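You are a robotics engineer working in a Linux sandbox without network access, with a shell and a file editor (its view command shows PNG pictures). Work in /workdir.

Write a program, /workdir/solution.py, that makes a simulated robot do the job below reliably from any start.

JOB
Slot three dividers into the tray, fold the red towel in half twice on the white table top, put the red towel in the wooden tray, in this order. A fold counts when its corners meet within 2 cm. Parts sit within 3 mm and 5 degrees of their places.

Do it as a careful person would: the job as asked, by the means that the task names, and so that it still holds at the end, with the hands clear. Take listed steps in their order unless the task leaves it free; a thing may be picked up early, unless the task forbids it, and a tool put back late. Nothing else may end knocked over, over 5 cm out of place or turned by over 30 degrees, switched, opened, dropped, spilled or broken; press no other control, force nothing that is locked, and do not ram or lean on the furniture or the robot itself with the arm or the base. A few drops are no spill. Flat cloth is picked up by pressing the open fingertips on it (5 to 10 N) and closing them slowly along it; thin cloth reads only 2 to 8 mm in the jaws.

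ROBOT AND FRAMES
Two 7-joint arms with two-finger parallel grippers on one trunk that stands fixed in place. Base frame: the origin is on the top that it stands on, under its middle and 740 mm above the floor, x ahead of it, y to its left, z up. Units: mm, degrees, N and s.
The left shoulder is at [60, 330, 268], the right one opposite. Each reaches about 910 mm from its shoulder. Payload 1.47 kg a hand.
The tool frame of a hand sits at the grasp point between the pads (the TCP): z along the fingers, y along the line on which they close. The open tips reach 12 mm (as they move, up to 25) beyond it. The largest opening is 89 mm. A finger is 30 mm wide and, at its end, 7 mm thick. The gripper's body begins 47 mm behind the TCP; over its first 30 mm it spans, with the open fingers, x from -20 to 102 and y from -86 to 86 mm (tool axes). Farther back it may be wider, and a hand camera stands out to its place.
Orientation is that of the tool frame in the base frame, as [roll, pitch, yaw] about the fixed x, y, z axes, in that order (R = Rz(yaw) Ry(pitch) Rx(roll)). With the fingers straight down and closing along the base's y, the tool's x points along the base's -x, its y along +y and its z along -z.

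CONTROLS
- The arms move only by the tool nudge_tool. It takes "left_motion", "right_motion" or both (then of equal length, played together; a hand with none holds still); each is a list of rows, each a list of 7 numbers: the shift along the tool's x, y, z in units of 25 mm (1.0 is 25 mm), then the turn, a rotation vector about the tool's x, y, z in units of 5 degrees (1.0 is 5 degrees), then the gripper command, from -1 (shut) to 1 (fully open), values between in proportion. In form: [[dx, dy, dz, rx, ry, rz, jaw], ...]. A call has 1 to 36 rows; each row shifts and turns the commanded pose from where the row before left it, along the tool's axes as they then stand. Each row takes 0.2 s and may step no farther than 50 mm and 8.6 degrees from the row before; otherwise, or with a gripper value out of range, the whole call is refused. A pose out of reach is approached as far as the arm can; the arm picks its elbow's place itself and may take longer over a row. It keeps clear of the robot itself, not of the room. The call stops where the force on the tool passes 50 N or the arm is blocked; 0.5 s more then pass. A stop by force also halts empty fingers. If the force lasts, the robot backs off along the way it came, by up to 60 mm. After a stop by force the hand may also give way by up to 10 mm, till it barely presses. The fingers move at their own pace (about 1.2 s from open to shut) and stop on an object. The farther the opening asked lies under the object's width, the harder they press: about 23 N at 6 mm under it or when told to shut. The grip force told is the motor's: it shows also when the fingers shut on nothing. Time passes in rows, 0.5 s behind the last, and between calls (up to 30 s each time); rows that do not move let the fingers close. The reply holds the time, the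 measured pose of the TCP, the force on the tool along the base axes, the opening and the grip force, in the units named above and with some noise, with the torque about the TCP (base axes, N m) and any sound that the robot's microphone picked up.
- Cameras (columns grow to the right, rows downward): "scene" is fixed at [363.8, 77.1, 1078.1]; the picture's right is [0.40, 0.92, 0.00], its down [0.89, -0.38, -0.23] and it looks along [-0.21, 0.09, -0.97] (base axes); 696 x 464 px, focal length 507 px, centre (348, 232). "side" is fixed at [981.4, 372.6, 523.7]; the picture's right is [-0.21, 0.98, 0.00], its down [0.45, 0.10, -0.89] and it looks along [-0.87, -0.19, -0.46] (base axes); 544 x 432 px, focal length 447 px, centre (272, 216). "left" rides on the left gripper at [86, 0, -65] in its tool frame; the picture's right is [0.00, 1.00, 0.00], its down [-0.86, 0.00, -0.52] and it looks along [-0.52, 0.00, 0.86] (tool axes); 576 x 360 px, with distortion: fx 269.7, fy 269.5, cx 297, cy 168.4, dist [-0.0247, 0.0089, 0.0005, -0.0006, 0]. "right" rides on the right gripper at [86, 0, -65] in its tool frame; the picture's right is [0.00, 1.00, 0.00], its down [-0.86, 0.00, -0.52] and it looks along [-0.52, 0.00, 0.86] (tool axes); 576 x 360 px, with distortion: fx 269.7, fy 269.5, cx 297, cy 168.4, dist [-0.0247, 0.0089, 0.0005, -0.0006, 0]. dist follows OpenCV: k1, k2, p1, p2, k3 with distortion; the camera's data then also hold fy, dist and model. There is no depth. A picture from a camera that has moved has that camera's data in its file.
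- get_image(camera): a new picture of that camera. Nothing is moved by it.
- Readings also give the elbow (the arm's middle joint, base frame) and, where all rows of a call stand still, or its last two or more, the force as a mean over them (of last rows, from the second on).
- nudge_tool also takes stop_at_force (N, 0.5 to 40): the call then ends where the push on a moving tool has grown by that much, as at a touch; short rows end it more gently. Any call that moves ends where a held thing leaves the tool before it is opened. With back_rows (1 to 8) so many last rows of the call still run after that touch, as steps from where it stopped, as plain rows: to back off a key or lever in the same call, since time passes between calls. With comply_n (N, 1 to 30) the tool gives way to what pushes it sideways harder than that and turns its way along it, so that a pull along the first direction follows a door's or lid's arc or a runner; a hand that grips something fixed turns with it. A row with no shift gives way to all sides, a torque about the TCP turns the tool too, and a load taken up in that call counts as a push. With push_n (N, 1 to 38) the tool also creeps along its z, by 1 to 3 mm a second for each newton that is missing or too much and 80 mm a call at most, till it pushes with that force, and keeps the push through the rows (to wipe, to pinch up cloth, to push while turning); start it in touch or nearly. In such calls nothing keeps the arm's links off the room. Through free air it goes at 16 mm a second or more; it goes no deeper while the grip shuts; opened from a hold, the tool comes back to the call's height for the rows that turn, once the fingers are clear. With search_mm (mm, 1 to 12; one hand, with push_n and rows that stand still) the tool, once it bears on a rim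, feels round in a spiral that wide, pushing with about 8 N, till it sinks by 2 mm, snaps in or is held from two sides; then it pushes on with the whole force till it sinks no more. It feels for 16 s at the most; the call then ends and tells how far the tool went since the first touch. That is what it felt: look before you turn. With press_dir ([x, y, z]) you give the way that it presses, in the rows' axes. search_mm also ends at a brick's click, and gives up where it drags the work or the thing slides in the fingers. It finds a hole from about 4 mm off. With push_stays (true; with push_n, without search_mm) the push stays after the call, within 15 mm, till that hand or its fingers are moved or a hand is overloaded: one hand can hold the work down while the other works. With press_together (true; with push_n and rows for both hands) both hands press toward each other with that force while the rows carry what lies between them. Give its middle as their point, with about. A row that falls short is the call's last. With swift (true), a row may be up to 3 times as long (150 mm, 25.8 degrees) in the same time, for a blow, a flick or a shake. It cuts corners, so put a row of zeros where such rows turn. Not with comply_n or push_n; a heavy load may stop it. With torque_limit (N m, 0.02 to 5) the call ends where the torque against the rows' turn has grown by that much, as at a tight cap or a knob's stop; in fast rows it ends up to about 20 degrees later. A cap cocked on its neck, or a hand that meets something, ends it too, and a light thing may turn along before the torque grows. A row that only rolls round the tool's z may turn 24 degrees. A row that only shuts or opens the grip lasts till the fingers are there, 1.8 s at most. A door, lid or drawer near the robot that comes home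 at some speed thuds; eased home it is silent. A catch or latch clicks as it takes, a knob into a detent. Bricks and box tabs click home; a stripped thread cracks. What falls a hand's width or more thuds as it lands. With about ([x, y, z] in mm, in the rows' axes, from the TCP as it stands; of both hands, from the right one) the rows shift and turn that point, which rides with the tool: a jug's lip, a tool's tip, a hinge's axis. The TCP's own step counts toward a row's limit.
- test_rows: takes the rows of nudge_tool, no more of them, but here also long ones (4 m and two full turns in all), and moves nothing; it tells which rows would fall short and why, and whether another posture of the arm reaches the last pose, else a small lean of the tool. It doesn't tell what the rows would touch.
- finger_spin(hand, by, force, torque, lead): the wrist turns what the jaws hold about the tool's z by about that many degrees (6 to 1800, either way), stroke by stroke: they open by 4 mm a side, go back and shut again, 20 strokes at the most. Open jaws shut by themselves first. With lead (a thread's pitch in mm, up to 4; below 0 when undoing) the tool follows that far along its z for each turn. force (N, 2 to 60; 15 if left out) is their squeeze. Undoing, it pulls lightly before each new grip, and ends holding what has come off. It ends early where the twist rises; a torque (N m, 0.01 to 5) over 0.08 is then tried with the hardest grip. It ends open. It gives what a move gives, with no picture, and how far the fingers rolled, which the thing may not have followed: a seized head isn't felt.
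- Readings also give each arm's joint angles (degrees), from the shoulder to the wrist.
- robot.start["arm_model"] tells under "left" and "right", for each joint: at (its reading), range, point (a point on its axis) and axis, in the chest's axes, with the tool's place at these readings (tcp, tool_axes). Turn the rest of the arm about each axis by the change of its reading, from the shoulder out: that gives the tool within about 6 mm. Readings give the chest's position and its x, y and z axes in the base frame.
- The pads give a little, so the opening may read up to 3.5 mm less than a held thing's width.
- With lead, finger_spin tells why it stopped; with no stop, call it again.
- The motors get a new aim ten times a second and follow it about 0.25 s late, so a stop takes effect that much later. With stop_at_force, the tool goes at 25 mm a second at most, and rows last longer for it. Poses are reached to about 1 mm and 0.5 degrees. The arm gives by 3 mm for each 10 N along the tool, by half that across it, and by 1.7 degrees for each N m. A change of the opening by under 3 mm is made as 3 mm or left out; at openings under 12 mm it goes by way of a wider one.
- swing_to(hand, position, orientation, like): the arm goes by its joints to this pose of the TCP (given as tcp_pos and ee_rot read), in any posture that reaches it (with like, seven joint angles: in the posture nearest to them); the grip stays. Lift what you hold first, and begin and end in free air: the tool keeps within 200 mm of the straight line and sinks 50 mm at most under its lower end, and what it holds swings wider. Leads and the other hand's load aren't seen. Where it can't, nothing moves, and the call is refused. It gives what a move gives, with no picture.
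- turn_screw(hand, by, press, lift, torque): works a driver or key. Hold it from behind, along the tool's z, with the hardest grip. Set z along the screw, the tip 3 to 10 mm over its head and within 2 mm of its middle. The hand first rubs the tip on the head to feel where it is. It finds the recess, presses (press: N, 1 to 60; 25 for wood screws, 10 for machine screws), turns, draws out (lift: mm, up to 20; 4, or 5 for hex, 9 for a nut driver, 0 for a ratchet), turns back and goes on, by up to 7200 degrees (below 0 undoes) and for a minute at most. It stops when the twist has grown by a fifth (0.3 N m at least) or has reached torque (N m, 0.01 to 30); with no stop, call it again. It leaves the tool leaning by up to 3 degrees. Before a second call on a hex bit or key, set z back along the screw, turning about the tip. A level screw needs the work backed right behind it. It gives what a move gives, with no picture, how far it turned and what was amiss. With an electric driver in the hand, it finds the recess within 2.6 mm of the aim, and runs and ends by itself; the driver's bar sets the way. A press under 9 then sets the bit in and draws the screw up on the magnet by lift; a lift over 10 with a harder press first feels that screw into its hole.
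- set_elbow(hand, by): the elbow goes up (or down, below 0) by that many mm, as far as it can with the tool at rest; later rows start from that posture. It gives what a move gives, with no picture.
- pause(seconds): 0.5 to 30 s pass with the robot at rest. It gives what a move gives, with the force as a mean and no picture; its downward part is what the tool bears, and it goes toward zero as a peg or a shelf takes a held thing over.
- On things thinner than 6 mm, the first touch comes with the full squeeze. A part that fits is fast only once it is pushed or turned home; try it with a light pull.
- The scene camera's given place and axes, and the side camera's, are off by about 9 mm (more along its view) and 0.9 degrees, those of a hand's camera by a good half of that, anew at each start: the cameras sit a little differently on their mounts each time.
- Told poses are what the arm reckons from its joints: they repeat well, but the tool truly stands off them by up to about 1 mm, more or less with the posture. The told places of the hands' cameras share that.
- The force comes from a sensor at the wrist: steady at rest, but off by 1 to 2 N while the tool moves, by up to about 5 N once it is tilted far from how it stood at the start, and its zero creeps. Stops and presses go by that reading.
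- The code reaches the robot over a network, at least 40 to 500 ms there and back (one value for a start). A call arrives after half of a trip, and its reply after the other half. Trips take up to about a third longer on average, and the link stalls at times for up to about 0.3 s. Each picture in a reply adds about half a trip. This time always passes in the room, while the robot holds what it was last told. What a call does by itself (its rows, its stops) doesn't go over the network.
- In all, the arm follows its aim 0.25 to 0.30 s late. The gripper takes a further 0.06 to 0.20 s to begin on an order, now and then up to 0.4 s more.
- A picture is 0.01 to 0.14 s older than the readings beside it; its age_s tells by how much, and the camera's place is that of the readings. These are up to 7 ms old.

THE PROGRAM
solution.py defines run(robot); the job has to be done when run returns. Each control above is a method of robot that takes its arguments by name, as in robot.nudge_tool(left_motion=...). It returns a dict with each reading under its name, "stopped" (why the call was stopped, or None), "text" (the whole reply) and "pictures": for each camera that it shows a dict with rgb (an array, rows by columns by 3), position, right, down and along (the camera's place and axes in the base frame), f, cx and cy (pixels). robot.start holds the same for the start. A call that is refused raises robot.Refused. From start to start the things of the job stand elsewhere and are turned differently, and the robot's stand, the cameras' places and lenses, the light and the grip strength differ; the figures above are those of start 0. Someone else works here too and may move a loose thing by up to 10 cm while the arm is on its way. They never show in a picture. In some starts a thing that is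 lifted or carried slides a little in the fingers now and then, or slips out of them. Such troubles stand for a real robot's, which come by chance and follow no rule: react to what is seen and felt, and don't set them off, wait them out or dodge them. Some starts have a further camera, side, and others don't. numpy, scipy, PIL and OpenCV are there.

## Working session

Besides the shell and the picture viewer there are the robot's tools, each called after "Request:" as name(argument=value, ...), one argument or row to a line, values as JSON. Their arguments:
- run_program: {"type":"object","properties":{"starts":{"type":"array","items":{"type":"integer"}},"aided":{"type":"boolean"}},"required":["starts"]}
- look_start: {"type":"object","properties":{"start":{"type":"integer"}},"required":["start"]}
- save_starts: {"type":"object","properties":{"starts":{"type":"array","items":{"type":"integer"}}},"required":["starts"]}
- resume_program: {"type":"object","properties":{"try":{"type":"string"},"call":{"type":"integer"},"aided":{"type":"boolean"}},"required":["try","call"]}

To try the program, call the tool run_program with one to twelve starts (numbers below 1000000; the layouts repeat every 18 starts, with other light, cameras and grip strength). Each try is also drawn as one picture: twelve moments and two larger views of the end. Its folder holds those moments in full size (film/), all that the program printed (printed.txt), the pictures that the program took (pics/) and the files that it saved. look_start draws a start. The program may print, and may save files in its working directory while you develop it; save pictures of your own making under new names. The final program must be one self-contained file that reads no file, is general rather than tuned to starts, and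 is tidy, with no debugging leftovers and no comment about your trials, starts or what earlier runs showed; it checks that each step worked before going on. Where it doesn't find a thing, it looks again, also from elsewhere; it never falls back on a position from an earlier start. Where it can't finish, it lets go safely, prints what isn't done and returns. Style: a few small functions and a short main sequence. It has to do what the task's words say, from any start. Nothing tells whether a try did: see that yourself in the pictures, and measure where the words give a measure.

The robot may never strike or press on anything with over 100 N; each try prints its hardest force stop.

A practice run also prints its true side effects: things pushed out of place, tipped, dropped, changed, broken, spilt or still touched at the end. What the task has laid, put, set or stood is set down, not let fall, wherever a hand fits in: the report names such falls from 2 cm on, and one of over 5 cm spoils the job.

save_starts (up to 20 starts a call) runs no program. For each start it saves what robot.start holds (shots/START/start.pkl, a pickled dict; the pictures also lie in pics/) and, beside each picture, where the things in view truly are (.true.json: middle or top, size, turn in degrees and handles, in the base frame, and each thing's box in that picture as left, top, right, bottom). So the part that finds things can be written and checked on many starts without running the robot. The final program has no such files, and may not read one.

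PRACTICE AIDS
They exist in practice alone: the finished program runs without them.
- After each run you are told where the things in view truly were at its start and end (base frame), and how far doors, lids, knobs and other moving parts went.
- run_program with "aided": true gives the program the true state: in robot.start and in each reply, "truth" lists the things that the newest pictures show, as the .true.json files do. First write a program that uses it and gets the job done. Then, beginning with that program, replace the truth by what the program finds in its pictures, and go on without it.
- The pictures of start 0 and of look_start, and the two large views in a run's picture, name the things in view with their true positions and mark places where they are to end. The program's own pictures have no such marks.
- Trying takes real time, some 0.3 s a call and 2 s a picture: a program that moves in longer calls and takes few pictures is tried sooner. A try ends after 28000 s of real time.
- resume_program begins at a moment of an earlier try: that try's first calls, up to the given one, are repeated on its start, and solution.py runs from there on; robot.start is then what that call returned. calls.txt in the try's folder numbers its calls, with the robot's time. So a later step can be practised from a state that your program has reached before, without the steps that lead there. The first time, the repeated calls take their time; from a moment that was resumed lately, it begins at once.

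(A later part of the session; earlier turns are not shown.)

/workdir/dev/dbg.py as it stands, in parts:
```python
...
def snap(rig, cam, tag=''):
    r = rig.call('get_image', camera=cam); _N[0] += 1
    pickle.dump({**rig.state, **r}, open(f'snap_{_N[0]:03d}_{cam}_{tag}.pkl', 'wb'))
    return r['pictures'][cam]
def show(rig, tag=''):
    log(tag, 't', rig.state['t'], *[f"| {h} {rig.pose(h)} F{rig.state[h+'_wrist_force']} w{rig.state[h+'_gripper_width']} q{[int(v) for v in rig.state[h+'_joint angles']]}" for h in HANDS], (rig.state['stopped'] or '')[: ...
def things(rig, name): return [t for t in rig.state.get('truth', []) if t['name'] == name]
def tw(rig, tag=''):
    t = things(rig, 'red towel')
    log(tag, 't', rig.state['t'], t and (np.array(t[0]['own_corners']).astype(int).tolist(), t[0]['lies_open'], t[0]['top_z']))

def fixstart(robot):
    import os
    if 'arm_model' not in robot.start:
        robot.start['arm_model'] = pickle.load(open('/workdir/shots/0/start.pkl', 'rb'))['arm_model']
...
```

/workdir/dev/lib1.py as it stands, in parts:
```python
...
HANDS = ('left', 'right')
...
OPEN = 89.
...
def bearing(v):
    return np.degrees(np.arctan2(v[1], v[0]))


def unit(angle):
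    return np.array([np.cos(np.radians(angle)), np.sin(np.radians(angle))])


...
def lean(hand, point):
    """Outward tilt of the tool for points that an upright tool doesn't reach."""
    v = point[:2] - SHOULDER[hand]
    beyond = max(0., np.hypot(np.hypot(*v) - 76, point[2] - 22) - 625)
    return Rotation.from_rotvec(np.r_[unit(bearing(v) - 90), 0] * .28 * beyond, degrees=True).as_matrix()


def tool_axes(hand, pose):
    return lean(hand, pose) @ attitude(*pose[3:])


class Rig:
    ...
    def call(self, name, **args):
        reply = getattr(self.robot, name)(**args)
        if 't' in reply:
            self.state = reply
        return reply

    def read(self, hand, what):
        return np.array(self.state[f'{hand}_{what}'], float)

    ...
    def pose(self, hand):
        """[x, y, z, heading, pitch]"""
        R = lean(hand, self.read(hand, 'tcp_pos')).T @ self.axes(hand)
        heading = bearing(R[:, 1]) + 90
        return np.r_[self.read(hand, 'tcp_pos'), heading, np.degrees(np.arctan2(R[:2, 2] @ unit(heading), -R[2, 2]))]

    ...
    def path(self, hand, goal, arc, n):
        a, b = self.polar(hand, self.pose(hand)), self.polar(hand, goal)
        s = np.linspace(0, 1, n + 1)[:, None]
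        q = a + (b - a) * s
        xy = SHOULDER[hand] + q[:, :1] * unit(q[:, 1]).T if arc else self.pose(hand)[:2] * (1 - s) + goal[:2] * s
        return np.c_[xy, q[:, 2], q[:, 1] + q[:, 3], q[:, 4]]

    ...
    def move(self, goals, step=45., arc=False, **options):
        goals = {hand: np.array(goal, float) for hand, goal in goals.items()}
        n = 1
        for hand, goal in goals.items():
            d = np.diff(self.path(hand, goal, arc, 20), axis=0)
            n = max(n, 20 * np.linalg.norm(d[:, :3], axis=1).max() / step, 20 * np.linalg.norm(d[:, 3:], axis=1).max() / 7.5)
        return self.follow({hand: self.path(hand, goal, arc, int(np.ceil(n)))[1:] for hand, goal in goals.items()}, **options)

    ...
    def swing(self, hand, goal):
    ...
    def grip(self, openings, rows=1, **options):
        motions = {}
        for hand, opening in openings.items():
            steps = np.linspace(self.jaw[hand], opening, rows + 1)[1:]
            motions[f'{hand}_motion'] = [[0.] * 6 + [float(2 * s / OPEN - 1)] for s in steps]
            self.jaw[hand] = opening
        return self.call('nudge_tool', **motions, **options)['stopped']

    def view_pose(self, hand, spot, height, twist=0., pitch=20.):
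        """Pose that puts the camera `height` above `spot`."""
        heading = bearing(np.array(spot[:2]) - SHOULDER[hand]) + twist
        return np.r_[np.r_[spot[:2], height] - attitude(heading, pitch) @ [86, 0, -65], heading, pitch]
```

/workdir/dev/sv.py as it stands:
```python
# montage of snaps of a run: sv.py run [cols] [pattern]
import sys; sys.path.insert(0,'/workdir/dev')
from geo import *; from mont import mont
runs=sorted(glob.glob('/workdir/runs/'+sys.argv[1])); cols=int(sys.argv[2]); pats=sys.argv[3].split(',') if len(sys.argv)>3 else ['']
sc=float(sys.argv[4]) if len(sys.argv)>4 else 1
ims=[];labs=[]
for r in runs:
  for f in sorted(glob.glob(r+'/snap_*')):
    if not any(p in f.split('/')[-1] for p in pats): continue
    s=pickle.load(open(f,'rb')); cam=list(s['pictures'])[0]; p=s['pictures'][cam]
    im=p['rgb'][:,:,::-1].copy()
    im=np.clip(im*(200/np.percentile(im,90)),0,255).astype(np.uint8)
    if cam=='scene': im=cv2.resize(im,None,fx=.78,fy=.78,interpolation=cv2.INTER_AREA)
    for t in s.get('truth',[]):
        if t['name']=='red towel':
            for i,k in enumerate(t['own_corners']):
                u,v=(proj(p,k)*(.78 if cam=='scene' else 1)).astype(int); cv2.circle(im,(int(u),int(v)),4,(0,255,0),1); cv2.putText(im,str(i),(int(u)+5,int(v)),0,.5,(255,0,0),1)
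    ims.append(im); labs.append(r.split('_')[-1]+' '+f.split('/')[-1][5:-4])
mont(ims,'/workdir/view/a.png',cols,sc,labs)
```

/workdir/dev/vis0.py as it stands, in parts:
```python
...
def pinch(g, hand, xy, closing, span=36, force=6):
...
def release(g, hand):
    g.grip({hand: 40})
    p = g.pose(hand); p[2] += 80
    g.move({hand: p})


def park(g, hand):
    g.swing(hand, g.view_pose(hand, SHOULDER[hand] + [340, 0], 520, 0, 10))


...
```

Request:
run_program(
  starts=[1,4,6,12,16,13,3,9],
  aided=true,
)

```text
start 1: the program ran to its end; ended at 142 s after 63 calls; force stops 0; side effects: lt towel is still touched; picture: runs/012_start1/film.png
truly, at the start (base frame, mm): tray divider middle [252.0, 208.0, 30.0], turned -15.0 degrees; tray divider middle [242.0, 169.0, 30.0], turned -15.0 degrees; tray divider middle [232.0, 130.0, 30.0], turned -15.0 degrees; red towel middle [175.0, -136.0, 20.0], its own corners [[95.0, -208.0, 1.0], [210.0, -229.0, 1.0], [315.0, -55.0, 1.0], [97.0, 13.0, 1.0]], 31% lying open; white table top top [300.0, -200.0, 0.0], turned -90.0 degrees; wooden tray top [126.0, -550.0, 6.0], turned -90.0 degrees; slotted block middle [242.0, 169.0, 11.0], turned -15.0 degrees; wooden tray middle [178.0, -550.0, 20.0], turned -90.0 degrees
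truly, at the end (base frame, mm): tray divider middle [252.0, 208.0, 30.0], turned -15.0 degrees; tray divider middle [242.0, 169.0, 30.0], turned -15.0 degrees; tray divider middle [232.0, 130.0, 30.0], turned -15.0 degrees; red towel middle [263.0, -250.0, 15.0], its own corners [[302.0, -178.0, 1.0], [258.0, -115.0, 1.0], [297.0, -302.0, 3.0], [316.0, -342.0, 29.0]], 25% lying open; white table top top [300.0, -200.0, 0.0], turned -90.0 degrees; wooden tray top [126.0, -550.0, 6.0], turned -90.0 degrees; slotted block middle [242.0, 169.0, 11.0], turned -15.0 degrees; wooden tray middle [178.0, -550.0, 20.0], turned -90.0 degrees

start 4: the program ran to its end; ended at 68 s after 25 calls; force stops 0; side effects: lt towel is still touched; picture: runs/012_start4/film.png
truly, at the start (base frame, mm): tray divider middle [161.0, 178.0, 30.0], turned -3.0 degrees; tray divider middle [159.0, 138.0, 30.0], turned -3.0 degrees; tray divider middle [157.0, 98.0, 30.0], turned -3.0 degrees; red towel middle [282.0, -118.0, 19.0], its own corners [[170.0, -180.0, 14.0], [279.0, -217.0, 1.0], [411.0, -76.0, 1.0], [257.0, 4.0, 1.0]], 23% lying open; white table top top [300.0, -200.0, 0.0], turned -90.0 degrees; wooden tray top [126.0, -550.0, 6.0], turned -90.0 degrees; wooden tray middle [178.0, -550.0, 20.0], turned -90.0 degrees; slotted block middle [159.0, 138.0, 11.0], turned -3.0 degrees
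truly, at the end (base frame, mm): tray divider middle [161.0, 178.0, 30.0], turned -3.0 degrees; tray divider middle [159.0, 138.0, 30.0], turned -3.0 degrees; tray divider middle [157.0, 98.0, 30.0], turned -3.0 degrees; red towel middle [314.0, -275.0, 50.0], its own corners [[258.0, -135.0, 4.0], [307.0, -114.0, 4.0], [415.0, -363.0, 1.0], [338.0, -385.0, 187.0]], 32% lying open; white table top top [300.0, -200.0, 0.0], turned -90.0 degrees; wooden tray top [126.0, -550.0, 6.0], turned -90.0 degrees; wooden tray middle [178.0, -550.0, 20.0], turned -90.0 degrees; slotted block middle [159.0, 138.0, 11.0], turned -3.0 degrees

start 6: the program ran to its end; ended at 110 s after 44 calls; force stops 0; side effects: none; picture: runs/012_start6/film.png
truly, at the start (base frame, mm): tray divider middle [153.0, 223.0, 30.0], turned 21.0 degrees; tray divider middle [167.0, 185.0, 30.0], turned 21.0 degrees; tray divider middle [182.0, 148.0, 30.0], turned 21.0 degrees; red towel middle [271.0, -126.0, 20.0], its own corners [[185.0, -196.0, 1.0], [287.0, -238.0, 3.0], [398.0, -54.0, 1.0], [226.0, -36.0, 1.0]], 22% lying open; white table top top [300.0, -200.0, 0.0], turned -90.0 degrees; wooden tray top [126.0, -550.0, 6.0], turned -90.0 degrees; wooden tray middle [178.0, -550.0, 20.0], turned -90.0 degrees
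truly, at the end (base frame, mm): tray divider middle [153.0, 223.0, 30.0], turned 21.0 degrees; tray divider middle [167.0, 185.0, 30.0], turned 21.0 degrees; tray divider middle [182.0, 148.0, 30.0], turned 21.0 degrees; red towel middle [494.0, -192.0, 7.0], its own corners [[379.0, -287.0, 9.0], [471.0, -395.0, 4.0], [440.0, 3.0, 1.0], [443.0, -44.0, 3.0]], 43% lying open; white table top top [300.0, -200.0, 0.0], turned -90.0 degrees; wooden tray top [126.0, -550.0, 6.0], turned -90.0 degrees

start 12: the program ran to its end; ended at 178 s after 63 calls; force stops 0; side effects: lt towel is still touched; picture: runs/012_start12/film.png
truly, at the start (base frame, mm): tray divider middle [264.0, 251.0, 30.0], turned -23.0 degrees; tray divider middle [248.0, 214.0, 30.0], turned -23.0 degrees; tray divider middle [233.0, 177.0, 30.0], turned -23.0 degrees; red towel middle [256.0, -124.0, 19.0], its own corners [[168.0, -205.0, 1.0], [268.0, -232.0, 1.0], [390.0, -51.0, 1.0], [231.0, 59.0, 1.0]], 30% lying open; white table top top [300.0, -200.0, 0.0], turned -90.0 degrees; wooden tray top [126.0, -550.0, 6.0], turned -90.0 degrees; slotted block middle [248.0, 214.0, 11.0], turned -23.0 degrees; wooden tray middle [178.0, -550.0, 20.0], turned -90.0 degrees
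truly, at the end (base frame, mm): tray divider middle [264.0, 251.0, 30.0], turned -23.0 degrees; tray divider middle [248.0, 214.0, 30.0], turned -23.0 degrees; tray divider middle [233.0, 177.0, 30.0], turned -23.0 degrees; red towel middle [346.0, -255.0, 12.0], its own corners [[300.0, -243.0, 4.0], [378.0, -30.0, 0.0], [410.0, -371.0, 1.0], [312.0, -341.0, 2.0]], 47% lying open; white table top top [300.0, -200.0, 0.0], turned -90.0 degrees; wooden tray top [126.0, -550.0, 6.0], turned -90.0 degrees; slotted block middle [248.0, 214.0, 11.0], turned -23.0 degrees; wooden tray middle [178.0, -550.0, 20.0], turned -90.0 degrees

start 16: the program ran to its end; ended at 109 s after 44 calls; force stops 0; side effects: none; picture: runs/012_start16/film.png
truly, at the start (base frame, mm): tray divider middle [202.0, 131.0, 30.0], turned -27.0 degrees; tray divider middle [184.0, 96.0, 30.0], turned -27.0 degrees; tray divider middle [166.0, 60.0, 30.0], turned -27.0 degrees; red towel middle [237.0, -160.0, 19.0], its own corners [[176.0, -231.0, 1.0], [275.0, -259.0, 1.0], [335.0, -42.0, 1.0], [170.0, -8.0, 1.0]], 27% lying open; white table top top [300.0, -250.0, 0.0], turned -90.0 degrees; wooden tray top [125.0, -600.0, 6.0], turned -90.0 degrees; wooden tray middle [178.0, -600.0, 20.0], turned -90.0 degrees; slotted block middle [184.0, 96.0, 11.0], turned -27.0 degrees
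truly, at the end (base frame, mm): tray divider middle [202.0, 131.0, 30.0], turned -27.0 degrees; tray divider middle [184.0, 96.0, 30.0], turned -27.0 degrees; tray divider middle [166.0, 60.0, 30.0], turned -27.0 degrees; red towel middle [510.0, -182.0, 6.0], its own corners [[303.0, -117.0, 1.0], [560.0, -15.0, 25.0], [528.0, -232.0, 1.0], [560.0, -417.0, 22.0]], 57% lying open; white table top top [300.0, -250.0, 0.0], turned -90.0 degrees; wooden tray top [125.0, -600.0, 6.0], turned -90.0 degrees

start 13: the program crashed; ended at 37 s after 14 calls; force stops 0; side effects: lt towel is still touched; picture: runs/012_start13/film.png
truly, at the start (base frame, mm): tray divider middle [318.0, -179.0, 30.0], turned -177.0 degrees; tray divider middle [315.0, -139.0, 30.0], turned -177.0 degrees; tray divider middle [313.0, -99.0, 30.0], turned -177.0 degrees; red towel middle [181.0, 156.0, 20.0], its own corners [[283.0, 217.0, 1.0], [199.0, 269.0, 1.0], [53.0, 121.0, 1.0], [138.0, 0.0, 1.0]], 26% lying open; white table top top [100.0, 200.0, 0.0], turned 90.0 degrees; wooden tray top [274.0, 550.0, 6.0], turned 90.0 degrees; wooden tray middle [222.0, 550.0, 20.0], turned 90.0 degrees; slotted block middle [315.0, -139.0, 11.0], turned -177.0 degrees
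truly, at the end (base frame, mm): tray divider middle [318.0, -179.0, 30.0], turned -177.0 degrees; tray divider middle [315.0, -139.0, 30.0], turned -177.0 degrees; tray divider middle [313.0, -99.0, 30.0], turned -177.0 degrees; red towel middle [169.0, 156.0, 40.0], its own corners [[283.0, 217.0, 1.0], [198.0, 270.0, 1.0], [35.0, 169.0, 133.0], [90.0, -5.0, 1.0]], 27% lying open; white table top top [100.0, 200.0, 0.0], turned 90.0 degrees; wooden tray top [274.0, 550.0, 6.0], turned 90.0 degrees; slotted block middle [315.0, -139.0, 11.0], turned -177.0 degrees; wooden tray middle [222.0, 550.0, 20.0], turned 90.0 degrees
Traceback (most recent call last):
  File "solution.py", line 277, in run
    spot = hang_and_lay(P, f'l{k}')
  File "solution.py", line 262, in hang_and_lay
    g.move({h: [*a, 560, hd, 0]}, step=25, arc=True); g.call('pause', seconds=2.5); show(g, 'hang')
    ~~~~~~^^^^^^^^^^^^^^^^^^^^^^^^^^^^^^^^^^^^^^^^^^
  File "solution.py", line 96, in move
    return self.follow({hand: self.path(hand, goal, arc, int(np.ceil(n)))[1:] for hand, goal in goals.items()}, **options)
           ~~~~~~~~~~~^^^^^^^^^^^^^^^^^^^^^^^^^^^^^^^^^^^^^^^^^^^^^^^^^^^^^^^^^^^^^^^^^^^^^^^^^^^^^^^^^^^^^^^^^^^^^^^^^^^^
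  File "solution.py", line 85, in follow
    reply = self.call('nudge_tool', **{f'{hand}_motion': r[i:i + 36] for hand, r in rows.items()}, **options)
  File "solution.py", line 158, in _logged
    r = _call(self, name, **args)
  File "solution.py", line 45, in call
    reply = getattr(self.robot, name)(**args)
Refused: row 12 steps farther than a row can; nothing moved

start 3: the program ran to its end; ended at 156 s after 66 calls; force stops 0; side effects: lt towel is still touched; picture: runs/012_start3/film.png
truly, at the start (base frame, mm): tray divider middle [258.0, -259.0, 30.0], turned 168.0 degrees; tray divider middle [267.0, -220.0, 30.0], turned 168.0 degrees; tray divider middle [275.0, -181.0, 30.0], turned 168.0 degrees; red towel middle [214.0, 59.0, 20.0], its own corners [[311.0, 133.0, 1.0], [210.0, 167.0, 1.0], [68.0, -6.0, 1.0], [228.0, -105.0, 1.0]], 30% lying open; white table top top [100.0, 200.0, 0.0], turned 90.0 degrees; wooden tray top [274.0, 550.0, 6.0], turned 90.0 degrees; slotted block middle [267.0, -220.0, 11.0], turned 168.0 degrees; wooden tray middle [222.0, 550.0, 20.0], turned 90.0 degrees
truly, at the end (base frame, mm): tray divider middle [258.0, -259.0, 30.0], turned 168.0 degrees; tray divider middle [267.0, -220.0, 30.0], turned 168.0 degrees; tray divider middle [275.0, -181.0, 30.0], turned 168.0 degrees; red towel middle [384.0, 281.0, 11.0], its own corners [[326.0, 174.0, 0.0], [409.0, 99.0, 3.0], [362.0, 263.0, 1.0], [320.0, 417.0, 35.0]], 32% lying open; white table top top [100.0, 200.0, 0.0], turned 90.0 degrees; wooden tray top [274.0, 550.0, 6.0], turned 90.0 degrees; wooden tray middle [222.0, 550.0, 20.0], turned 90.0 degrees; slotted block middle [267.0, -220.0, 11.0], turned 168.0 degrees

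start 9: the program crashed; ended at 78 s after 31 calls; force stops 0; side effects: lt towel is still touched; picture: runs/012_start9/film.png
truly, at the start (base frame, mm): tray divider middle [294.0, -148.0, 30.0], turned 160.0 degrees; tray divider middle [308.0, -110.0, 30.0], turned 160.0 degrees; tray divider middle [322.0, -72.0, 30.0], turned 160.0 degrees; red towel middle [235.0, 147.0, 19.0], its own corners [[316.0, 213.0, 1.0], [206.0, 245.0, 1.0], [103.0, 62.0, 1.0], [262.0, 0.0, 1.0]], 27% lying open; white table top top [100.0, 200.0, 0.0], turned 90.0 degrees; wooden tray top [274.0, 550.0, 6.0], turned 90.0 degrees; wooden tray middle [222.0, 550.0, 20.0], turned 90.0 degrees; slotted block middle [308.0, -110.0, 11.0], turned 160.0 degrees
truly, at the end (base frame, mm): tray divider middle [294.0, -148.0, 30.0], turned 160.0 degrees; tray divider middle [308.0, -110.0, 30.0], turned 160.0 degrees; tray divider middle [322.0, -72.0, 30.0], turned 160.0 degrees; red towel middle [333.0, 204.0, 108.0], its own corners [[326.0, 209.0, 1.0], [274.0, 187.0, 197.0], [224.0, 97.0, 36.0], [365.0, 132.0, 47.0]], 15% lying open; white table top top [100.0, 200.0, 0.0], turned 90.0 degrees; wooden tray top [274.0, 550.0, 6.0], turned 90.0 degrees; slotted block middle [308.0, -110.0, 11.0], turned 160.0 degrees; wooden tray middle [222.0, 550.0, 20.0], turned 90.0 degrees
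Traceback (most recent call last):
  File "solution.py", line 277, in run
    spot = hang_and_lay(P, f'l{k}')
  File "solution.py", line 262, in hang_and_lay
    g.move({h: [*a, 560, hd, 0]}, step=25, arc=True); g.call('pause', seconds=2.5); show(g, 'hang')
    ~~~~~~^^^^^^^^^^^^^^^^^^^^^^^^^^^^^^^^^^^^^^^^^^
  File "solution.py", line 96, in move
    return self.follow({hand: self.path(hand, goal, arc, int(np.ceil(n)))[1:] for hand, goal in goals.items()}, **options)
           ~~~~~~~~~~~^^^^^^^^^^^^^^^^^^^^^^^^^^^^^^^^^^^^^^^^^^^^^^^^^^^^^^^^^^^^^^^^^^^^^^^^^^^^^^^^^^^^^^^^^^^^^^^^^^^^
  File "solution.py", line 85, in follow
    reply = self.call('nudge_tool', **{f'{hand}_motion': r[i:i + 36] for hand, r in rows.items()}, **options)
  File "solution.py", line 158, in _logged
    r = _call(self, name, **args)
  File "solution.py", line 45, in call
    reply = getattr(self.robot, name)(**args)
Refused: row 4 steps farther than a row can; nothing moved
```

```bash
cd /workdir; python3 dev/ov.py '012_start*' 5 laid,end 560 1.5; for s in 1 12 16 3 4 6 9; do echo == $s; grep -E '^(pinched|first|second|span|STOP|ELBOW|l.hang|two)' runs/012_start$s/log.txt | sed -E 's/^pinched.*left .* (w[0-9.]+) q.*right .* (w[0-9.]+) q.*/pinched \1 \2/' | cut -c1-130; done
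```

```text
== 1
first None right
pinched w88.9 w2.3
l0hang t 38.1 ([[296, -12, 44], [261, -63, 152], [320, -23, 502], [336, -60, 256]], 0.08, 537.0)
second None
pinched w11.8 w1.9
STOP 72.4 stopped in row 14 (left hand): the held thing left the tool; the commanded pose is now the measured one
l1hang t 75.5 ([[460, -418, 1], [398, -297, 6], [279, -295, 1], [321, -294, 1]], 0.2, 71.0)
second None
pinched w0.0 w4.2
l2hang t 114.0 ([[298, -54, 177], [250, -45, 130], [309, 4, 344], [289, 26, 490]], 0.13, 560.0)
second None
pinched w5.3 w2.3
== 12
first 3 right
pinched w88.7 w2.8
l0hang t 43.5 ([[273, -5, 158], [307, 20, 44], [411, 18, 267], [334, -2, 527]], 0.13, 547.0)
second None
pinched w4.3 w2.8
l1hang t 89.0 ([[359, -351, 253], [342, -333, 516], [384, -358, 241], [378, -444, 132]], 0.15, 553.0)
second None
pinched w3.1 w2.5
l2hang t 138.2 ([[272, -107, 173], [394, 50, 60], [312, -5, 297], [336, -25, 524]], 0.14, 553.0)
second 1
pinched w2.5 w2.5
== 16
first 3 right
STOP 24.0 stopped in row 10 (right hand): the held thing left the tool; the commanded pose is now the measured one
pinched w88.8 w2.8
l0hang t 37.4 ([[288, 13, 160], [317, 5, 43], [391, 17, 271], [335, -4, 525]], 0.12, 547.0)
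second 1
pinched w5.3 w2.8
two t 78.2 ([[379, -123, 145], [383, 22, 414], [418, -204, 229], [404, -383, 411]], 0.23, 432.0)
span 3 1 405.09999999999997
two t 84.4 ([[247, -112, 134], [242, 16, 413], [284, -218, 238], [261, -387, 405]], 0.17, 432.0)
ELBOW nudge_tool right [-157.0, -386.0, 463.8] [10, -58, -15, 144, -12, 92, 92]
== 3
first None left
STOP 22.4 stopped in row 10 (left hand): the held thing left the tool; the commanded pose is now the measured one
pinched w2.7 w88.8
l0hang t 35.7 ([[255, 38, 544], [264, -14, 239], [382, -11, 92], [350, 11, 237]], 0.09, 550.0)
second 1
pinched w2.4 w2.4
l1hang t 82.9 ([[328, 372, 293], [338, 371, 547], [334, 373, 168], [308, 321, 68]], 0.14, 554.0)
second None
pinched w1.1 w2.4
l2hang t 124.3 ([[298, 2, 181], [402, 35, 51], [369, 10, 229], [323, 12, 516]], 0.16, 542.0)
second 0
STOP 149.6 stopped in row 11 (right hand): the held thing left the tool; the commanded pose is now the measured one
pinched w0.8 w1.1
== 4
first 3 right
pinched w88.8 w2.4
l0hang t 40.5 ([[321, 40, 165], [315, -48, 43], [353, -80, 280], [339, 7, 517]], 0.13, 546.0)
second 0
pinched w0.0 w2.4
== 6
first 1 right
pinched w88.9 w4.3
l0hang t 39.4 ([[279, -54, 453], [355, -53, 459], [356, -44, 150], [292, -12, 134]], 0.1, 556.0)
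second 3
STOP 66.8 stopped in row 11 (left hand): the held thing left the tool; the commanded pose is now the measured one
pinched w2.3 w2.0
two t 77.8 ([[376, -402, 243], [428, -407, 335], [389, -4, 291], [388, -34, 299]], 0.16, 440.0)
span 1 3 327.70000000000005
two t 85.7 ([[216, -311, 246], [201, -374, 344], [245, -7, 285], [247, -32, 296]], 0.15, 440.0)
ELBOW nudge_tool right [-165.1, -300.1, 460.1] [-7, -59, 1, 165, 1, 74, 83]
== 9
first 3 left
pinched w2.0 w88.8
l0hang t 41.2 ([[354, -26, 197], [356, 74, 67], [335, 37, 223], [357, -21, 494]], 0.13, 549.0)
second None
pinched w2.0 w2.8
```

View /workdir/view/a.png

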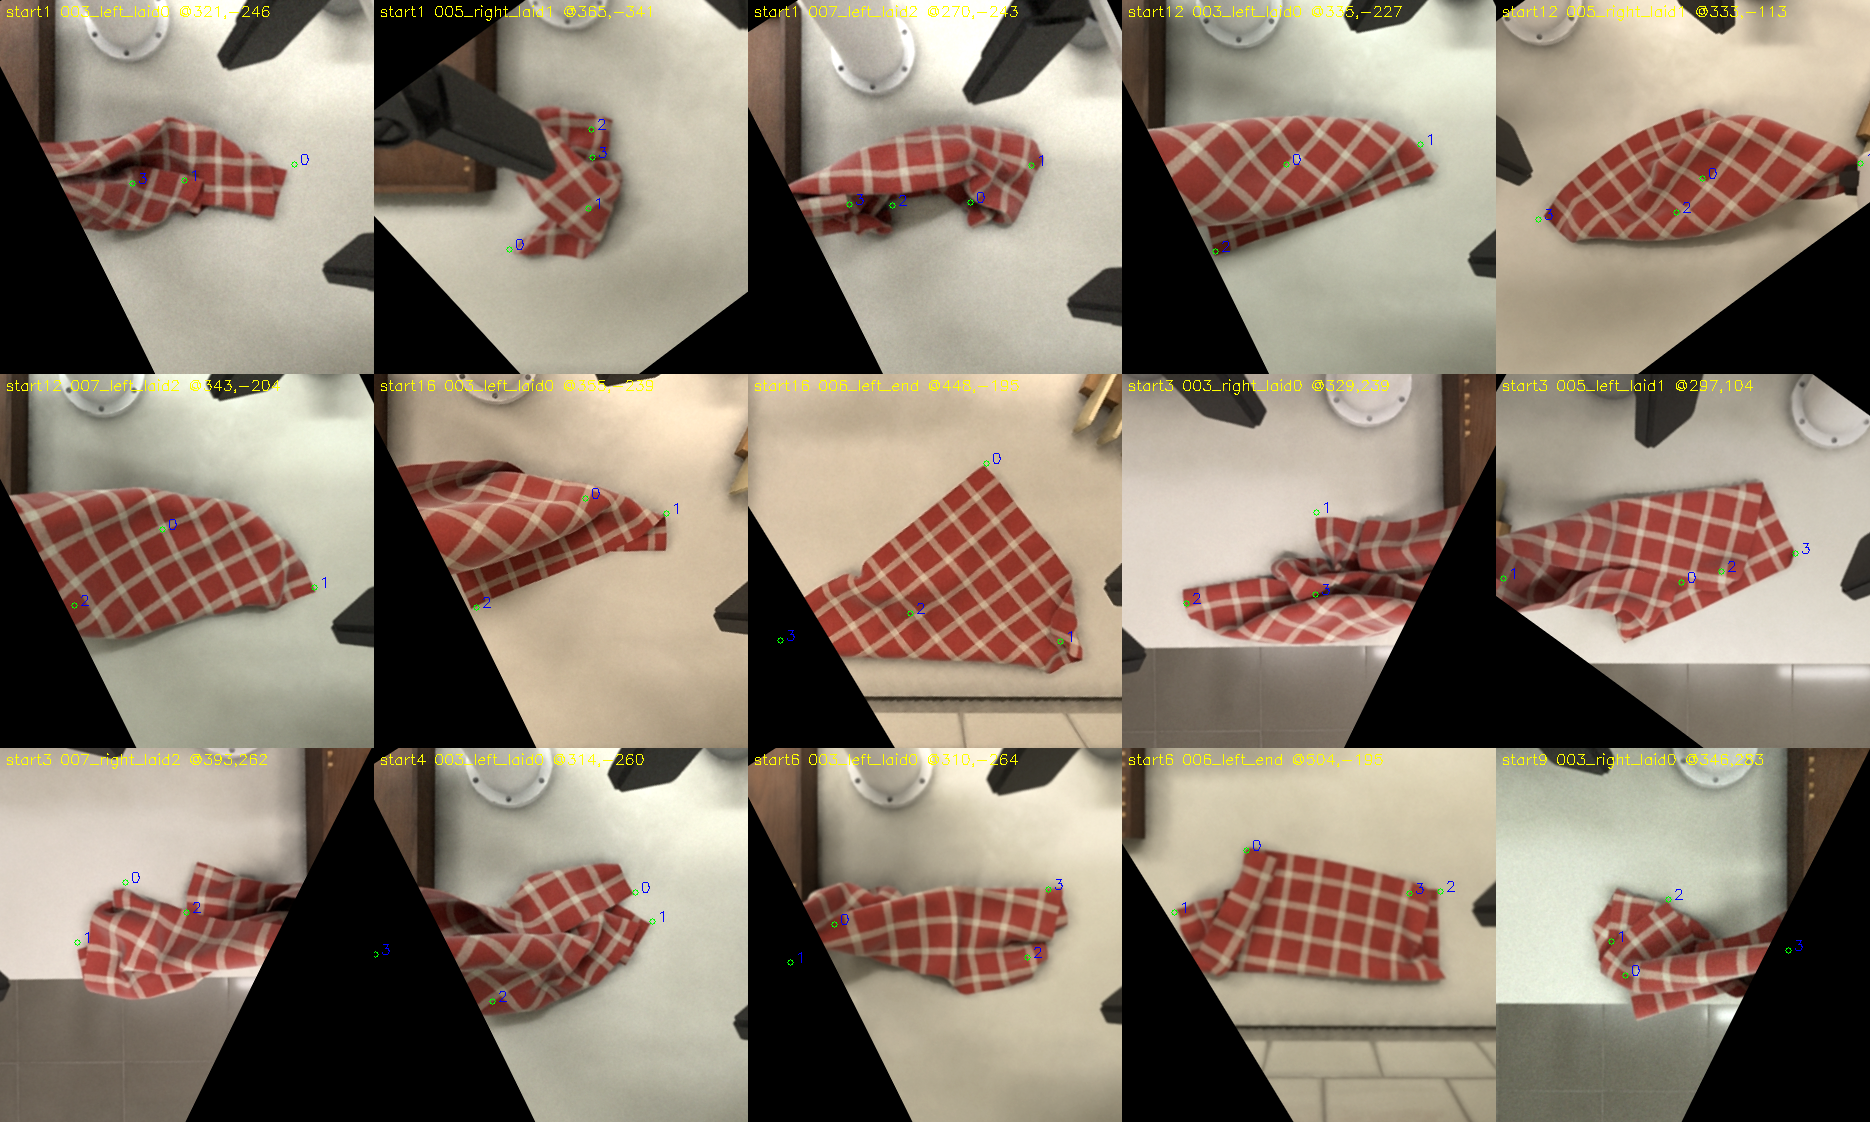

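```bash
cd /workdir; tail -12 runs/012_start16/calls.txt; grep -E '^(down|stretched|up)' runs/012_start16/log.txt | cut -c1-250; python3 - <<'E'
s=open('dev/lib1.py').read()
s=s.replace('''            d = np.diff(self.path(hand, goal, arc, 20), axis=0)
            n = max(n, 20 * np.linalg.norm(d[:, :3], axis=1).max() / step, 20 * np.linalg.norm(d[:, 3:], axis=1).max() / 7.5)''','''            path = self.path(hand, goal, arc, 20)
            turns = Rotation.from_matrix([tool_axes(hand, pose) for pose in path])
            n = max(n, 20 * np.linalg.norm(np.diff(path[:, :3], axis=0), axis=1).max() / step,
                    20 * np.degrees((turns[:-1].inv() * turns[1:]).magnitude()).max() / 7.5)''')
s=s.replace('''    beyond = max(0., np.hypot(np.hypot(*v) - 76, point[2] - 22) - 625)
    return Rotation.from_rotvec(np.r_[unit(bearing(v) - 90), 0] * .28 * beyond, degrees=True).as_matrix()''','''    beyond = max(0., np.hypot(np.hypot(*v) - 76, point[2] - 22) - 625)
    within = max(0., 290 - np.hypot(*v)) * np.clip((point[2] - 40) / 120, 0, 1)
    return Rotation.from_rotvec(np.r_[unit(bearing(v) - 90), 0] * (.28 * beyond - .2 * within), degrees=True).as_matrix()''')
open('dev/lib1.py','w').write(s)
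E
cat > dev/e11.py <<'E'
def run(robot):
    g = Rig(robot); fixstart(robot)
    g.jaw = {'left': 0, 'right': 0}; sg = -1; side = {'left': 1, 'right': -1}
    def truth(tag):
        snap(g, 'scene', tag); tw(g, tag); return np.array(things(g, 'red towel')[0]['own_corners'])
    release(g, 'left'); C = truth('a')
    i = bearing((C[1] - C[0])[:2] / 280 + (C[3] - C[0])[:2] / 400)
    pinch(g, 'left', C[0, :2] + 28 * unit(i), i)
    mid = sg * 200.
    def both(x, half, z, **o):
        return g.move({h: [x, mid + half * side[h], z, 0, 0] for h in HANDS}, **o)
    q = g.pose('left'); q[2] = 150; g.move({'left': q}, step=25)
    both(380, 150, 380, step=25); show(g, 'up'); truth('up')
    for k in range(12):
        both(380, 170 + 5 * k, 380, step=5); g.call('pause', seconds=.5); show(g, 'stretch')
        if g.read('left', 'wrist_force')[1] < -3: break
    truth('stretched')
    half = abs(g.pose('left')[1] - g.pose('right')[1]) / 2 - 5
    both(380, half, 380); g.call('pause', seconds=2); truth('hang')
    for h in HANDS: snap(g, h, 'hang')
E
cat dev/lib1.py dev/dbg.py dev/vis0.py dev/e11.py > solution.py
```

```text
33 84.7 s get_image
34 87.0 s nudge_tool
35 90.3 s nudge_tool
36 95.6 s nudge_tool
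37 97.2 s nudge_tool
38 98.6 s nudge_tool
39 101.1 s nudge_tool
40 102.3 s nudge_tool
41 104.8 s swing_to
42 106.5 s nudge_tool
43 108.7 s swing_to
44 109.0 s get_image
up t 73.5 | left [400.5 -70.3 439.6 269.9  -0. ] F[0.3, -0.2, -0.5] w2.8 q[49, 16, 0, 60, 0, 102, -40] | right [ 400.1 -310.3  439.9   89.9    0.1] F[-0.1, -0.2, -0.6] w2.5 q[72, -36, -41, 102, -23, 105, -60] 
stretched t 78.2 | left [400.9  11.9 440.7 269.7  -0.3] F[0.0, -1.1, 0.0] w2.8 q[45, 2, -2, 78, 0, 99, -47] | right [ 400.2 -393.2  440.2  -10.7    0.1] F[-0.3, 0.7, -0.2] w2.5 q[42, -28, -35, 102, -16, 101, 18] stopped in row 19 (right hand): the fo
down t 95.6 | left [559.8   7.8  39.9 269.8  -0.1] F[0.3, -1.5, 0.6] w2.8 q[36, 37, -4, 96, 3, 46, -59] | right [ 559.6 -385.9   41.4  269.8   -0.1] F[0.1, 1.2, 0.0] w2.5 q[16, 24, -23, 120, 15, 37, 72] 
```

Request:
resume_program(
  try="runs/012_start16",
  call=36,
  aided=true,
)

```text
start 16: the program ran to its end; ended at 155 s after 40 calls; force stops 0; side effects: lt towel is still touched; picture: runs/013_start16/film.png
truly, at the start (base frame, mm): tray divider middle [202.0, 131.0, 30.0], turned -27.0 degrees; tray divider middle [184.0, 96.0, 30.0], turned -27.0 degrees; tray divider middle [166.0, 60.0, 30.0], turned -27.0 degrees; red towel middle [237.0, -160.0, 19.0], its own corners [[176.0, -231.0, 1.0], [275.0, -259.0, 1.0], [335.0, -42.0, 1.0], [170.0, -8.0, 1.0]], 27% lying open; white table top top [300.0, -250.0, 0.0], turned -90.0 degrees; wooden tray top [125.0, -600.0, 6.0], turned -90.0 degrees; wooden tray middle [178.0, -600.0, 20.0], turned -90.0 degrees; slotted block middle [184.0, 96.0, 11.0], turned -27.0 degrees
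truly, at the end (base frame, mm): tray divider middle [202.0, 131.0, 30.0], turned -27.0 degrees; tray divider middle [184.0, 96.0, 30.0], turned -27.0 degrees; tray divider middle [166.0, 60.0, 30.0], turned -27.0 degrees; red towel middle [382.0, -381.0, 126.0], its own corners [[219.0, -434.0, 3.0], [445.0, -289.0, 24.0], [430.0, -383.0, 84.0], [382.0, -414.0, 346.0]], 25% lying open; white table top top [300.0, -250.0, 0.0], turned -90.0 degrees; wooden tray top [125.0, -600.0, 6.0], turned -90.0 degrees; slotted block middle [184.0, 96.0, 11.0], turned -27.0 degrees
```

```bash
cd /workdir; grep -v '^stretch ' runs/013_start16/log.txt | cut -c1-240; python3 dev/sv.py '013_start16' 3 _
```

```text
a t 98.4 ([[303, -117, 1], [560, -15, 25], [528, -232, 1], [560, -388, 8]], 0.54, 27.0)
touch t 105.5 | left [ 330.2 -122.9   26.5  258.7   -0.3] F[0.2, -0.3, 1.2] w35.6 q[56, 28, 2, 114, -2, 37, -40] | right [ 559.5 -386.4   40.9  269.8    0. ] F[-0.1, 0.3, 0.0] w2.5 q[16, 24, -23, 120, 15, 37, 72] stopped in row 6 (left hand
pinched t 110.8 | left [ 331.3 -124.3   26.1  258.4   -0.1] F[-0.1, 0.4, 6.2] w0.0 q[56, 28, 2, 114, -2, 36, -40] | right [ 559.5 -386.4   41.   269.8    0. ] F[0.0, 0.4, -0.1] w2.5 q[16, 24, -23, 120, 15, 37, 72] 
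up t 117.5 | left [381.2 -51.4 380.7   0.2  -0.2] F[0.0, -0.3, 0.0] w0.0 q[52, 5, -3, 85, 0, 89, 49] | right [ 380.5 -349.1  379.3   -0.2    0. ] F[-0.1, -0.1, -0.2] w2.8 q[25, -31, -20, 119, -10, 91, 8] 
up t 117.5 ([[222, -362, 3], [465, -252, 24], [426, -323, 82], [382, -343, 346]], 0.23, 366.0)
stretched t 149.0 ([[219, -434, 3], [445, -289, 24], [433, -389, 84], [381, -418, 346]], 0.26, 366.0)
hang t 153.3 ([[219, -434, 3], [445, -289, 24], [436, -386, 83], [382, -414, 346]], 0.25, 366.0)
```

View /workdir/view/a.png

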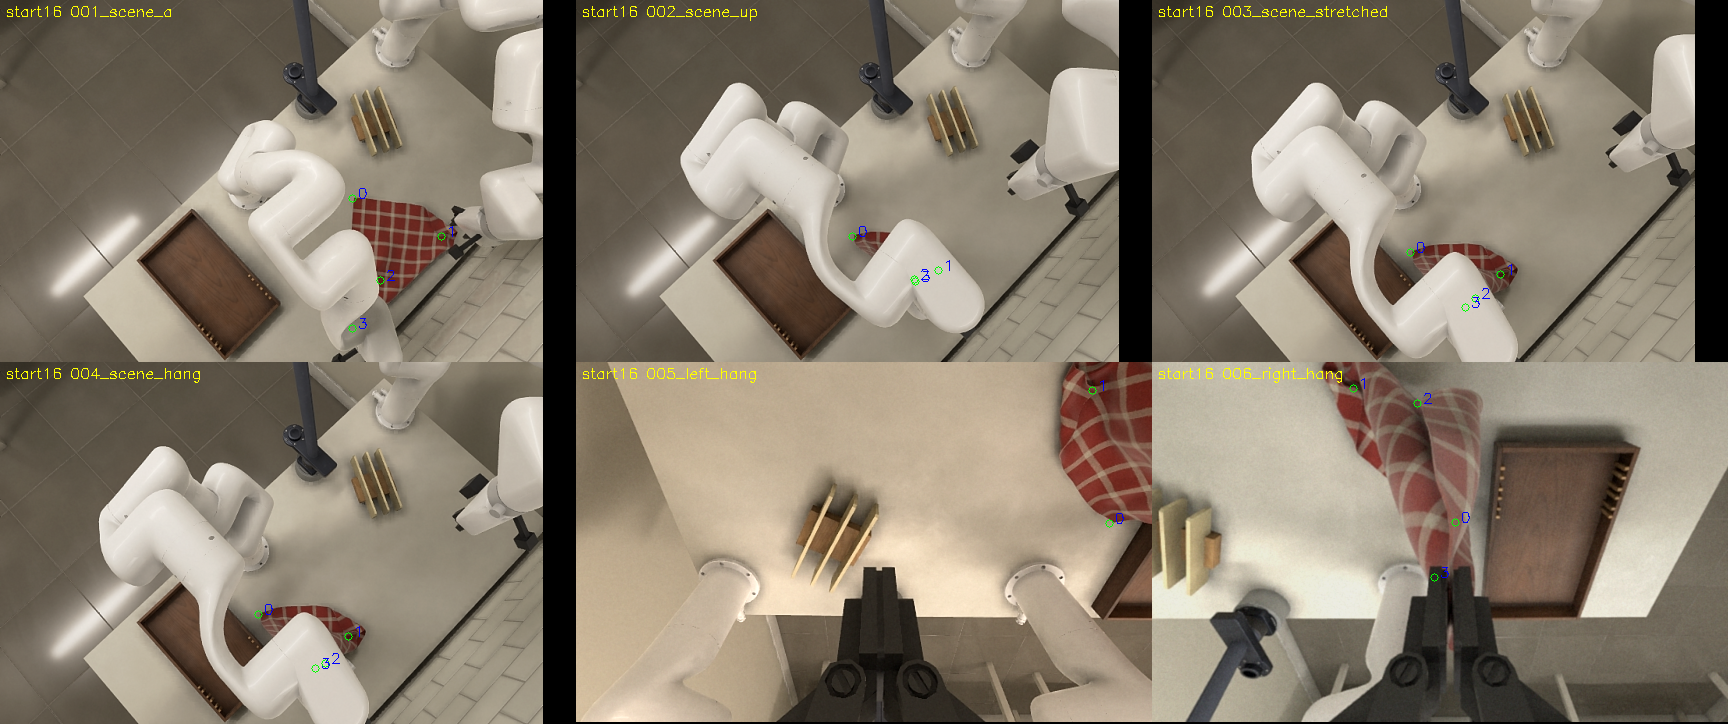

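```bash
cd /workdir; cat > dev/e11.py <<'E'
def run(robot):
    g = Rig(robot); fixstart(robot)
    g.jaw = {'left': 0, 'right': 0}; sg = -1; side = {'left': 1, 'right': -1}
    def truth(tag):
        snap(g, 'scene', tag); tw(g, tag); return np.array(things(g, 'red towel')[0]['own_corners'])
    release(g, 'left')
    for span, inset, force in ((50, 34, 7), (60, 38, 8), (70, 45, 9)):
        C = truth('a')
        i = bearing((C[1] - C[0])[:2] / 280 + (C[3] - C[0])[:2] / 400)
        w = pinch(g, 'left', C[0, :2] + inset * unit(i), i, span, force); truth('p'); snap(g, 'left', 'pinched')
        if w > 1: break
        release(g, 'left')
    mid = sg * 200.
    def both(x, half, z, **o):
        return g.move({h: [x, mid + half * side[h], z, 0, 0] for h in HANDS}, **o)
    q = g.pose('left'); q[2] = 150; g.move({'left': q}, step=25)
    both(380, 150, 380, step=25); show(g, 'up'); truth('up')
    for k in range(12):
        both(380, 165 + 5 * k, 380, step=5); show(g, 'stretch')
        if g.read('left', 'wrist_force')[1] < -3: break
    truth('stretched')
    half = abs(g.pose('left')[1] - g.pose('right')[1]) / 2 - 5
    both(380, half, 380); g.call('pause', seconds=2); truth('hang')
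    for h in HANDS: snap(g, h, 'hang')
E
cat dev/lib1.py dev/dbg.py dev/vis0.py dev/e11.py > solution.py
```

```text
(no output)
```

Request:
resume_program(
  try="runs/012_start16",
  call=36,
  aided=true,
)

```text
start 16: the program ran to its end; ended at 130 s after 22 calls; force stops 0; side effects: lt towel is still touched; picture: runs/014_start16/film.png
truly, at the start (base frame, mm): tray divider middle [202.0, 131.0, 30.0], turned -27.0 degrees; tray divider middle [184.0, 96.0, 30.0], turned -27.0 degrees; tray divider middle [166.0, 60.0, 30.0], turned -27.0 degrees; red towel middle [237.0, -160.0, 19.0], its own corners [[176.0, -231.0, 1.0], [275.0, -259.0, 1.0], [335.0, -42.0, 1.0], [170.0, -8.0, 1.0]], 27% lying open; white table top top [300.0, -250.0, 0.0], turned -90.0 degrees; wooden tray top [125.0, -600.0, 6.0], turned -90.0 degrees; wooden tray middle [178.0, -600.0, 20.0], turned -90.0 degrees; slotted block middle [184.0, 96.0, 11.0], turned -27.0 degrees
truly, at the end (base frame, mm): tray divider middle [202.0, 131.0, 30.0], turned -27.0 degrees; tray divider middle [184.0, 96.0, 30.0], turned -27.0 degrees; tray divider middle [166.0, 60.0, 30.0], turned -27.0 degrees; red towel middle [376.0, -197.0, 231.0], its own corners [[373.0, -41.0, 355.0], [316.0, 1.0, 102.0], [454.0, -390.0, 84.0], [382.0, -368.0, 347.0]], 17% lying open; white table top top [300.0, -250.0, 0.0], turned -90.0 degrees; wooden tray top [125.0, -600.0, 6.0], turned -90.0 degrees; slotted block middle [184.0, 96.0, 11.0], turned -27.0 degrees
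```

```bash
cd /workdir; cut -c1-200 runs/014_start16/log.txt | sed -E 's/ q\[[^]]*\]//g'; python3 dev/sv.py '014_start16' 3 left,right,hang
```

```text
a t 98.4 ([[303, -117, 1], [560, -15, 25], [528, -232, 1], [560, -388, 8]], 0.54, 27.0)
touch t 104.1 | left [ 336.6 -124.4   24.9  258.6    0.2] F[0.2, 0.0, 1.6] w49.6 | right [ 559.3 -386.4   40.8  269.8    0. ] F[-0.1, 0.2, 0.0] w2.5 q[16, 24, -23, 120, 
pinched t 111.0 | left [ 337.4 -125.3   26.5  258.3    0.6] F[-0.1, -0.5, 6.4] w2.0 | right [ 559.3 -386.4   40.9  269.8    0. ] F[-0.2, 0.3, -0.1] w2.5 q[16, 24, -23, 1
p t 111.0 ([[330, -123, 0], [547, -17, 24], [526, -234, 1], [560, -387, 7]], 0.54, 28.0)
up t 118.5 | left [380.4 -48.6 380.9   0.2   0.1] F[0.0, -0.3, -0.1] w2.0 | right [ 380.5 -349.3  379.8   -0.    -0.2] F[-0.1, 0.0, -0.1] w2.5 q[26, -31, -20, 118, -10, 91,
up t 118.5 ([[373, -64, 350], [311, -10, 105], [461, -389, 87], [382, -343, 346]], 0.2, 367.0)
stretch t 120.6 | left [379.4 -35.3 379.5   0.2   0.1] F[0.0, -0.6, 0.1] w2.0 | right [ 380.6 -365.6  379.5   -0.     0.2] F[-0.1, 0.2, 0.1] w2.5 q[25, -32, -21, 119, -11, 
stretch t 121.8 | left [380.2 -30.  380.6   0.2   0.1] F[0.0, -0.5, -0.2] w2.0 | right [ 380.1 -369.3  380.1   -0.1   -0.2] F[-0.1, 0.3, 0.0] w2.5 q[25, -32, -22, 118, -11,
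stretch t 123.0 | left [379.9 -25.7 380.1  -0.4  -0.3] F[0.0, -1.3, 0.1] w2.0 | right [ 380.  -375.2  379.8   -0.1    0.2] F[0.0, 1.2, -0.2] w2.8 q[24, -32, -22, 118, -12, 
stretch t 124.3 | left [379.7 -21.  379.6  -0.    0.1] F[-0.2, -3.9, -0.1] w2.0 | right [ 379.5 -378.5  380.3    0.2    0.2] F[0.4, 3.8, -0.7] w2.8 q[24, -32, -22, 118, -12
stretched t 124.3 ([[373, -37, 354], [316, 3, 100], [458, -388, 84], [381, -371, 347]], 0.17, 368.0)
hang t 128.5 ([[373, -41, 355], [316, 2, 102], [454, -390, 84], [382, -368, 347]], 0.17, 368.0)
```

View /workdir/view/a.png

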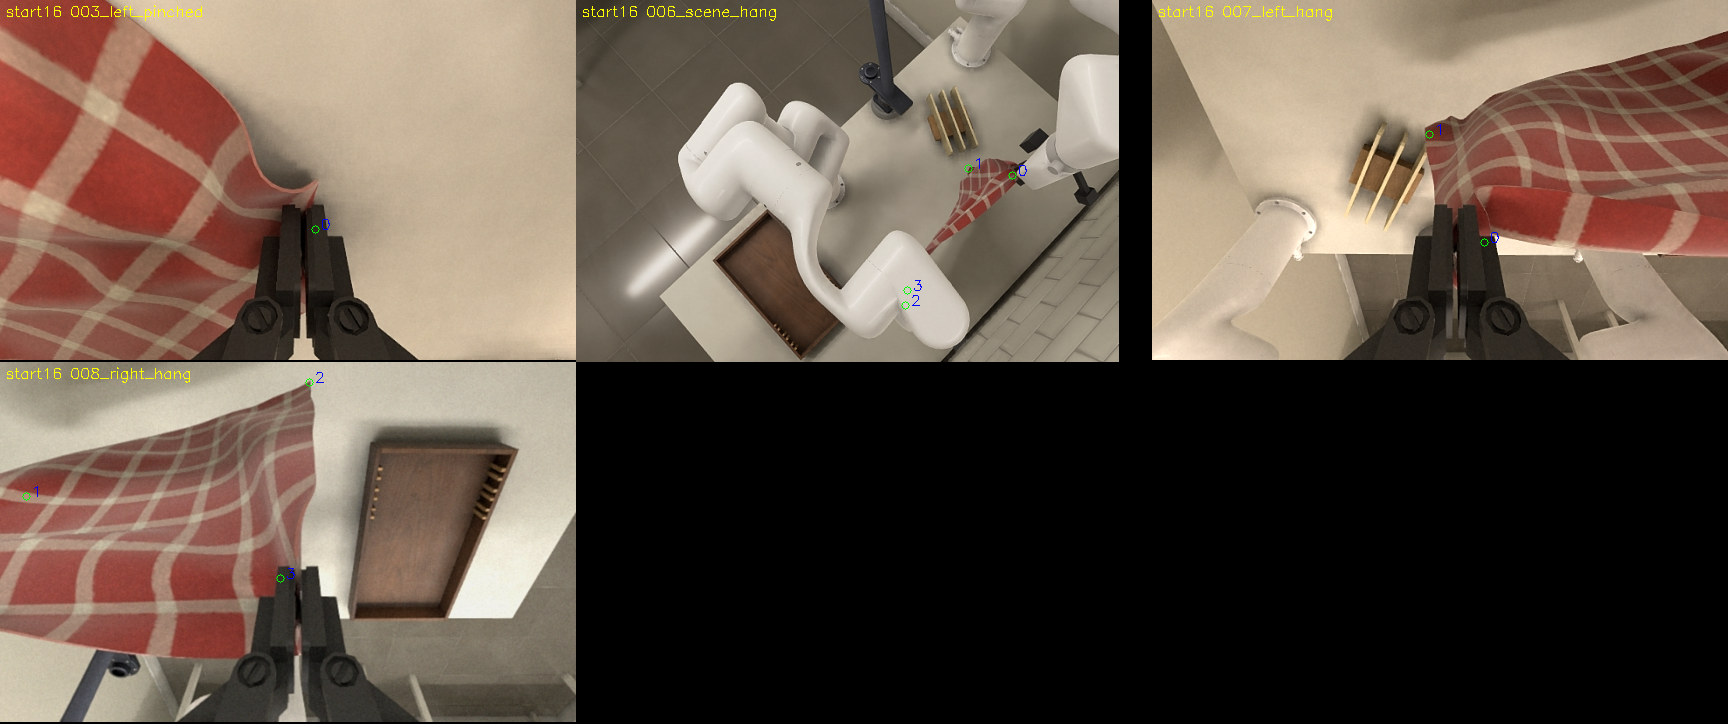

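```bash
cd /workdir; tail -3 runs/014_start16/calls.txt; cat > dev/e12.py <<'E'
def run(robot):
    g = Rig(robot); fixstart(robot)
    g.jaw = {'left': 0, 'right': 0}; sg = -1; side = {'left': 1, 'right': -1}
    def truth(tag):
        snap(g, 'scene', tag); tw(g, tag); return np.array(things(g, 'red towel')[0]['own_corners'])
    mid = sg * 220.; half = 174
    def both(x, half, z, **o):
        return g.move({h: [x, mid + half * side[h], z, 0, 0] for h in HANDS}, **o)
    both(500, half, 380, step=25); both(500, half, 310, step=25); truth('a')
    both(420, half, 260, step=20); truth('a')
    both(300, half, 130, step=20); truth('a')
    for h in HANDS: snap(g, h, 'half')
    both(240, half, 34, step=15); truth('a'); show(g)
    g.grip({h: 50 for h in HANDS}); truth('open')
    both(240, half, 120, step=25); truth('up'); show(g)
    park(g, 'right')
    g.grip({'left': OPEN}); g.swing('left', g.view_pose('left', [370, -200], 420, 0, 25)); snap(g, 'left', 'flat'); tw(g)
    park(g, 'left')
    g.grip({'right': OPEN}); g.swing('right', g.view_pose('right', [390, -220], 380, 0, 22)); snap(g, 'right', 'flat'); tw(g)
    park(g, 'right')
E
cat dev/lib1.py dev/dbg.py dev/vis0.py dev/e12.py > solution.py
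```

```text
56 128.8 s get_image
57 129.2 s get_image
58 129.6 s get_image
```

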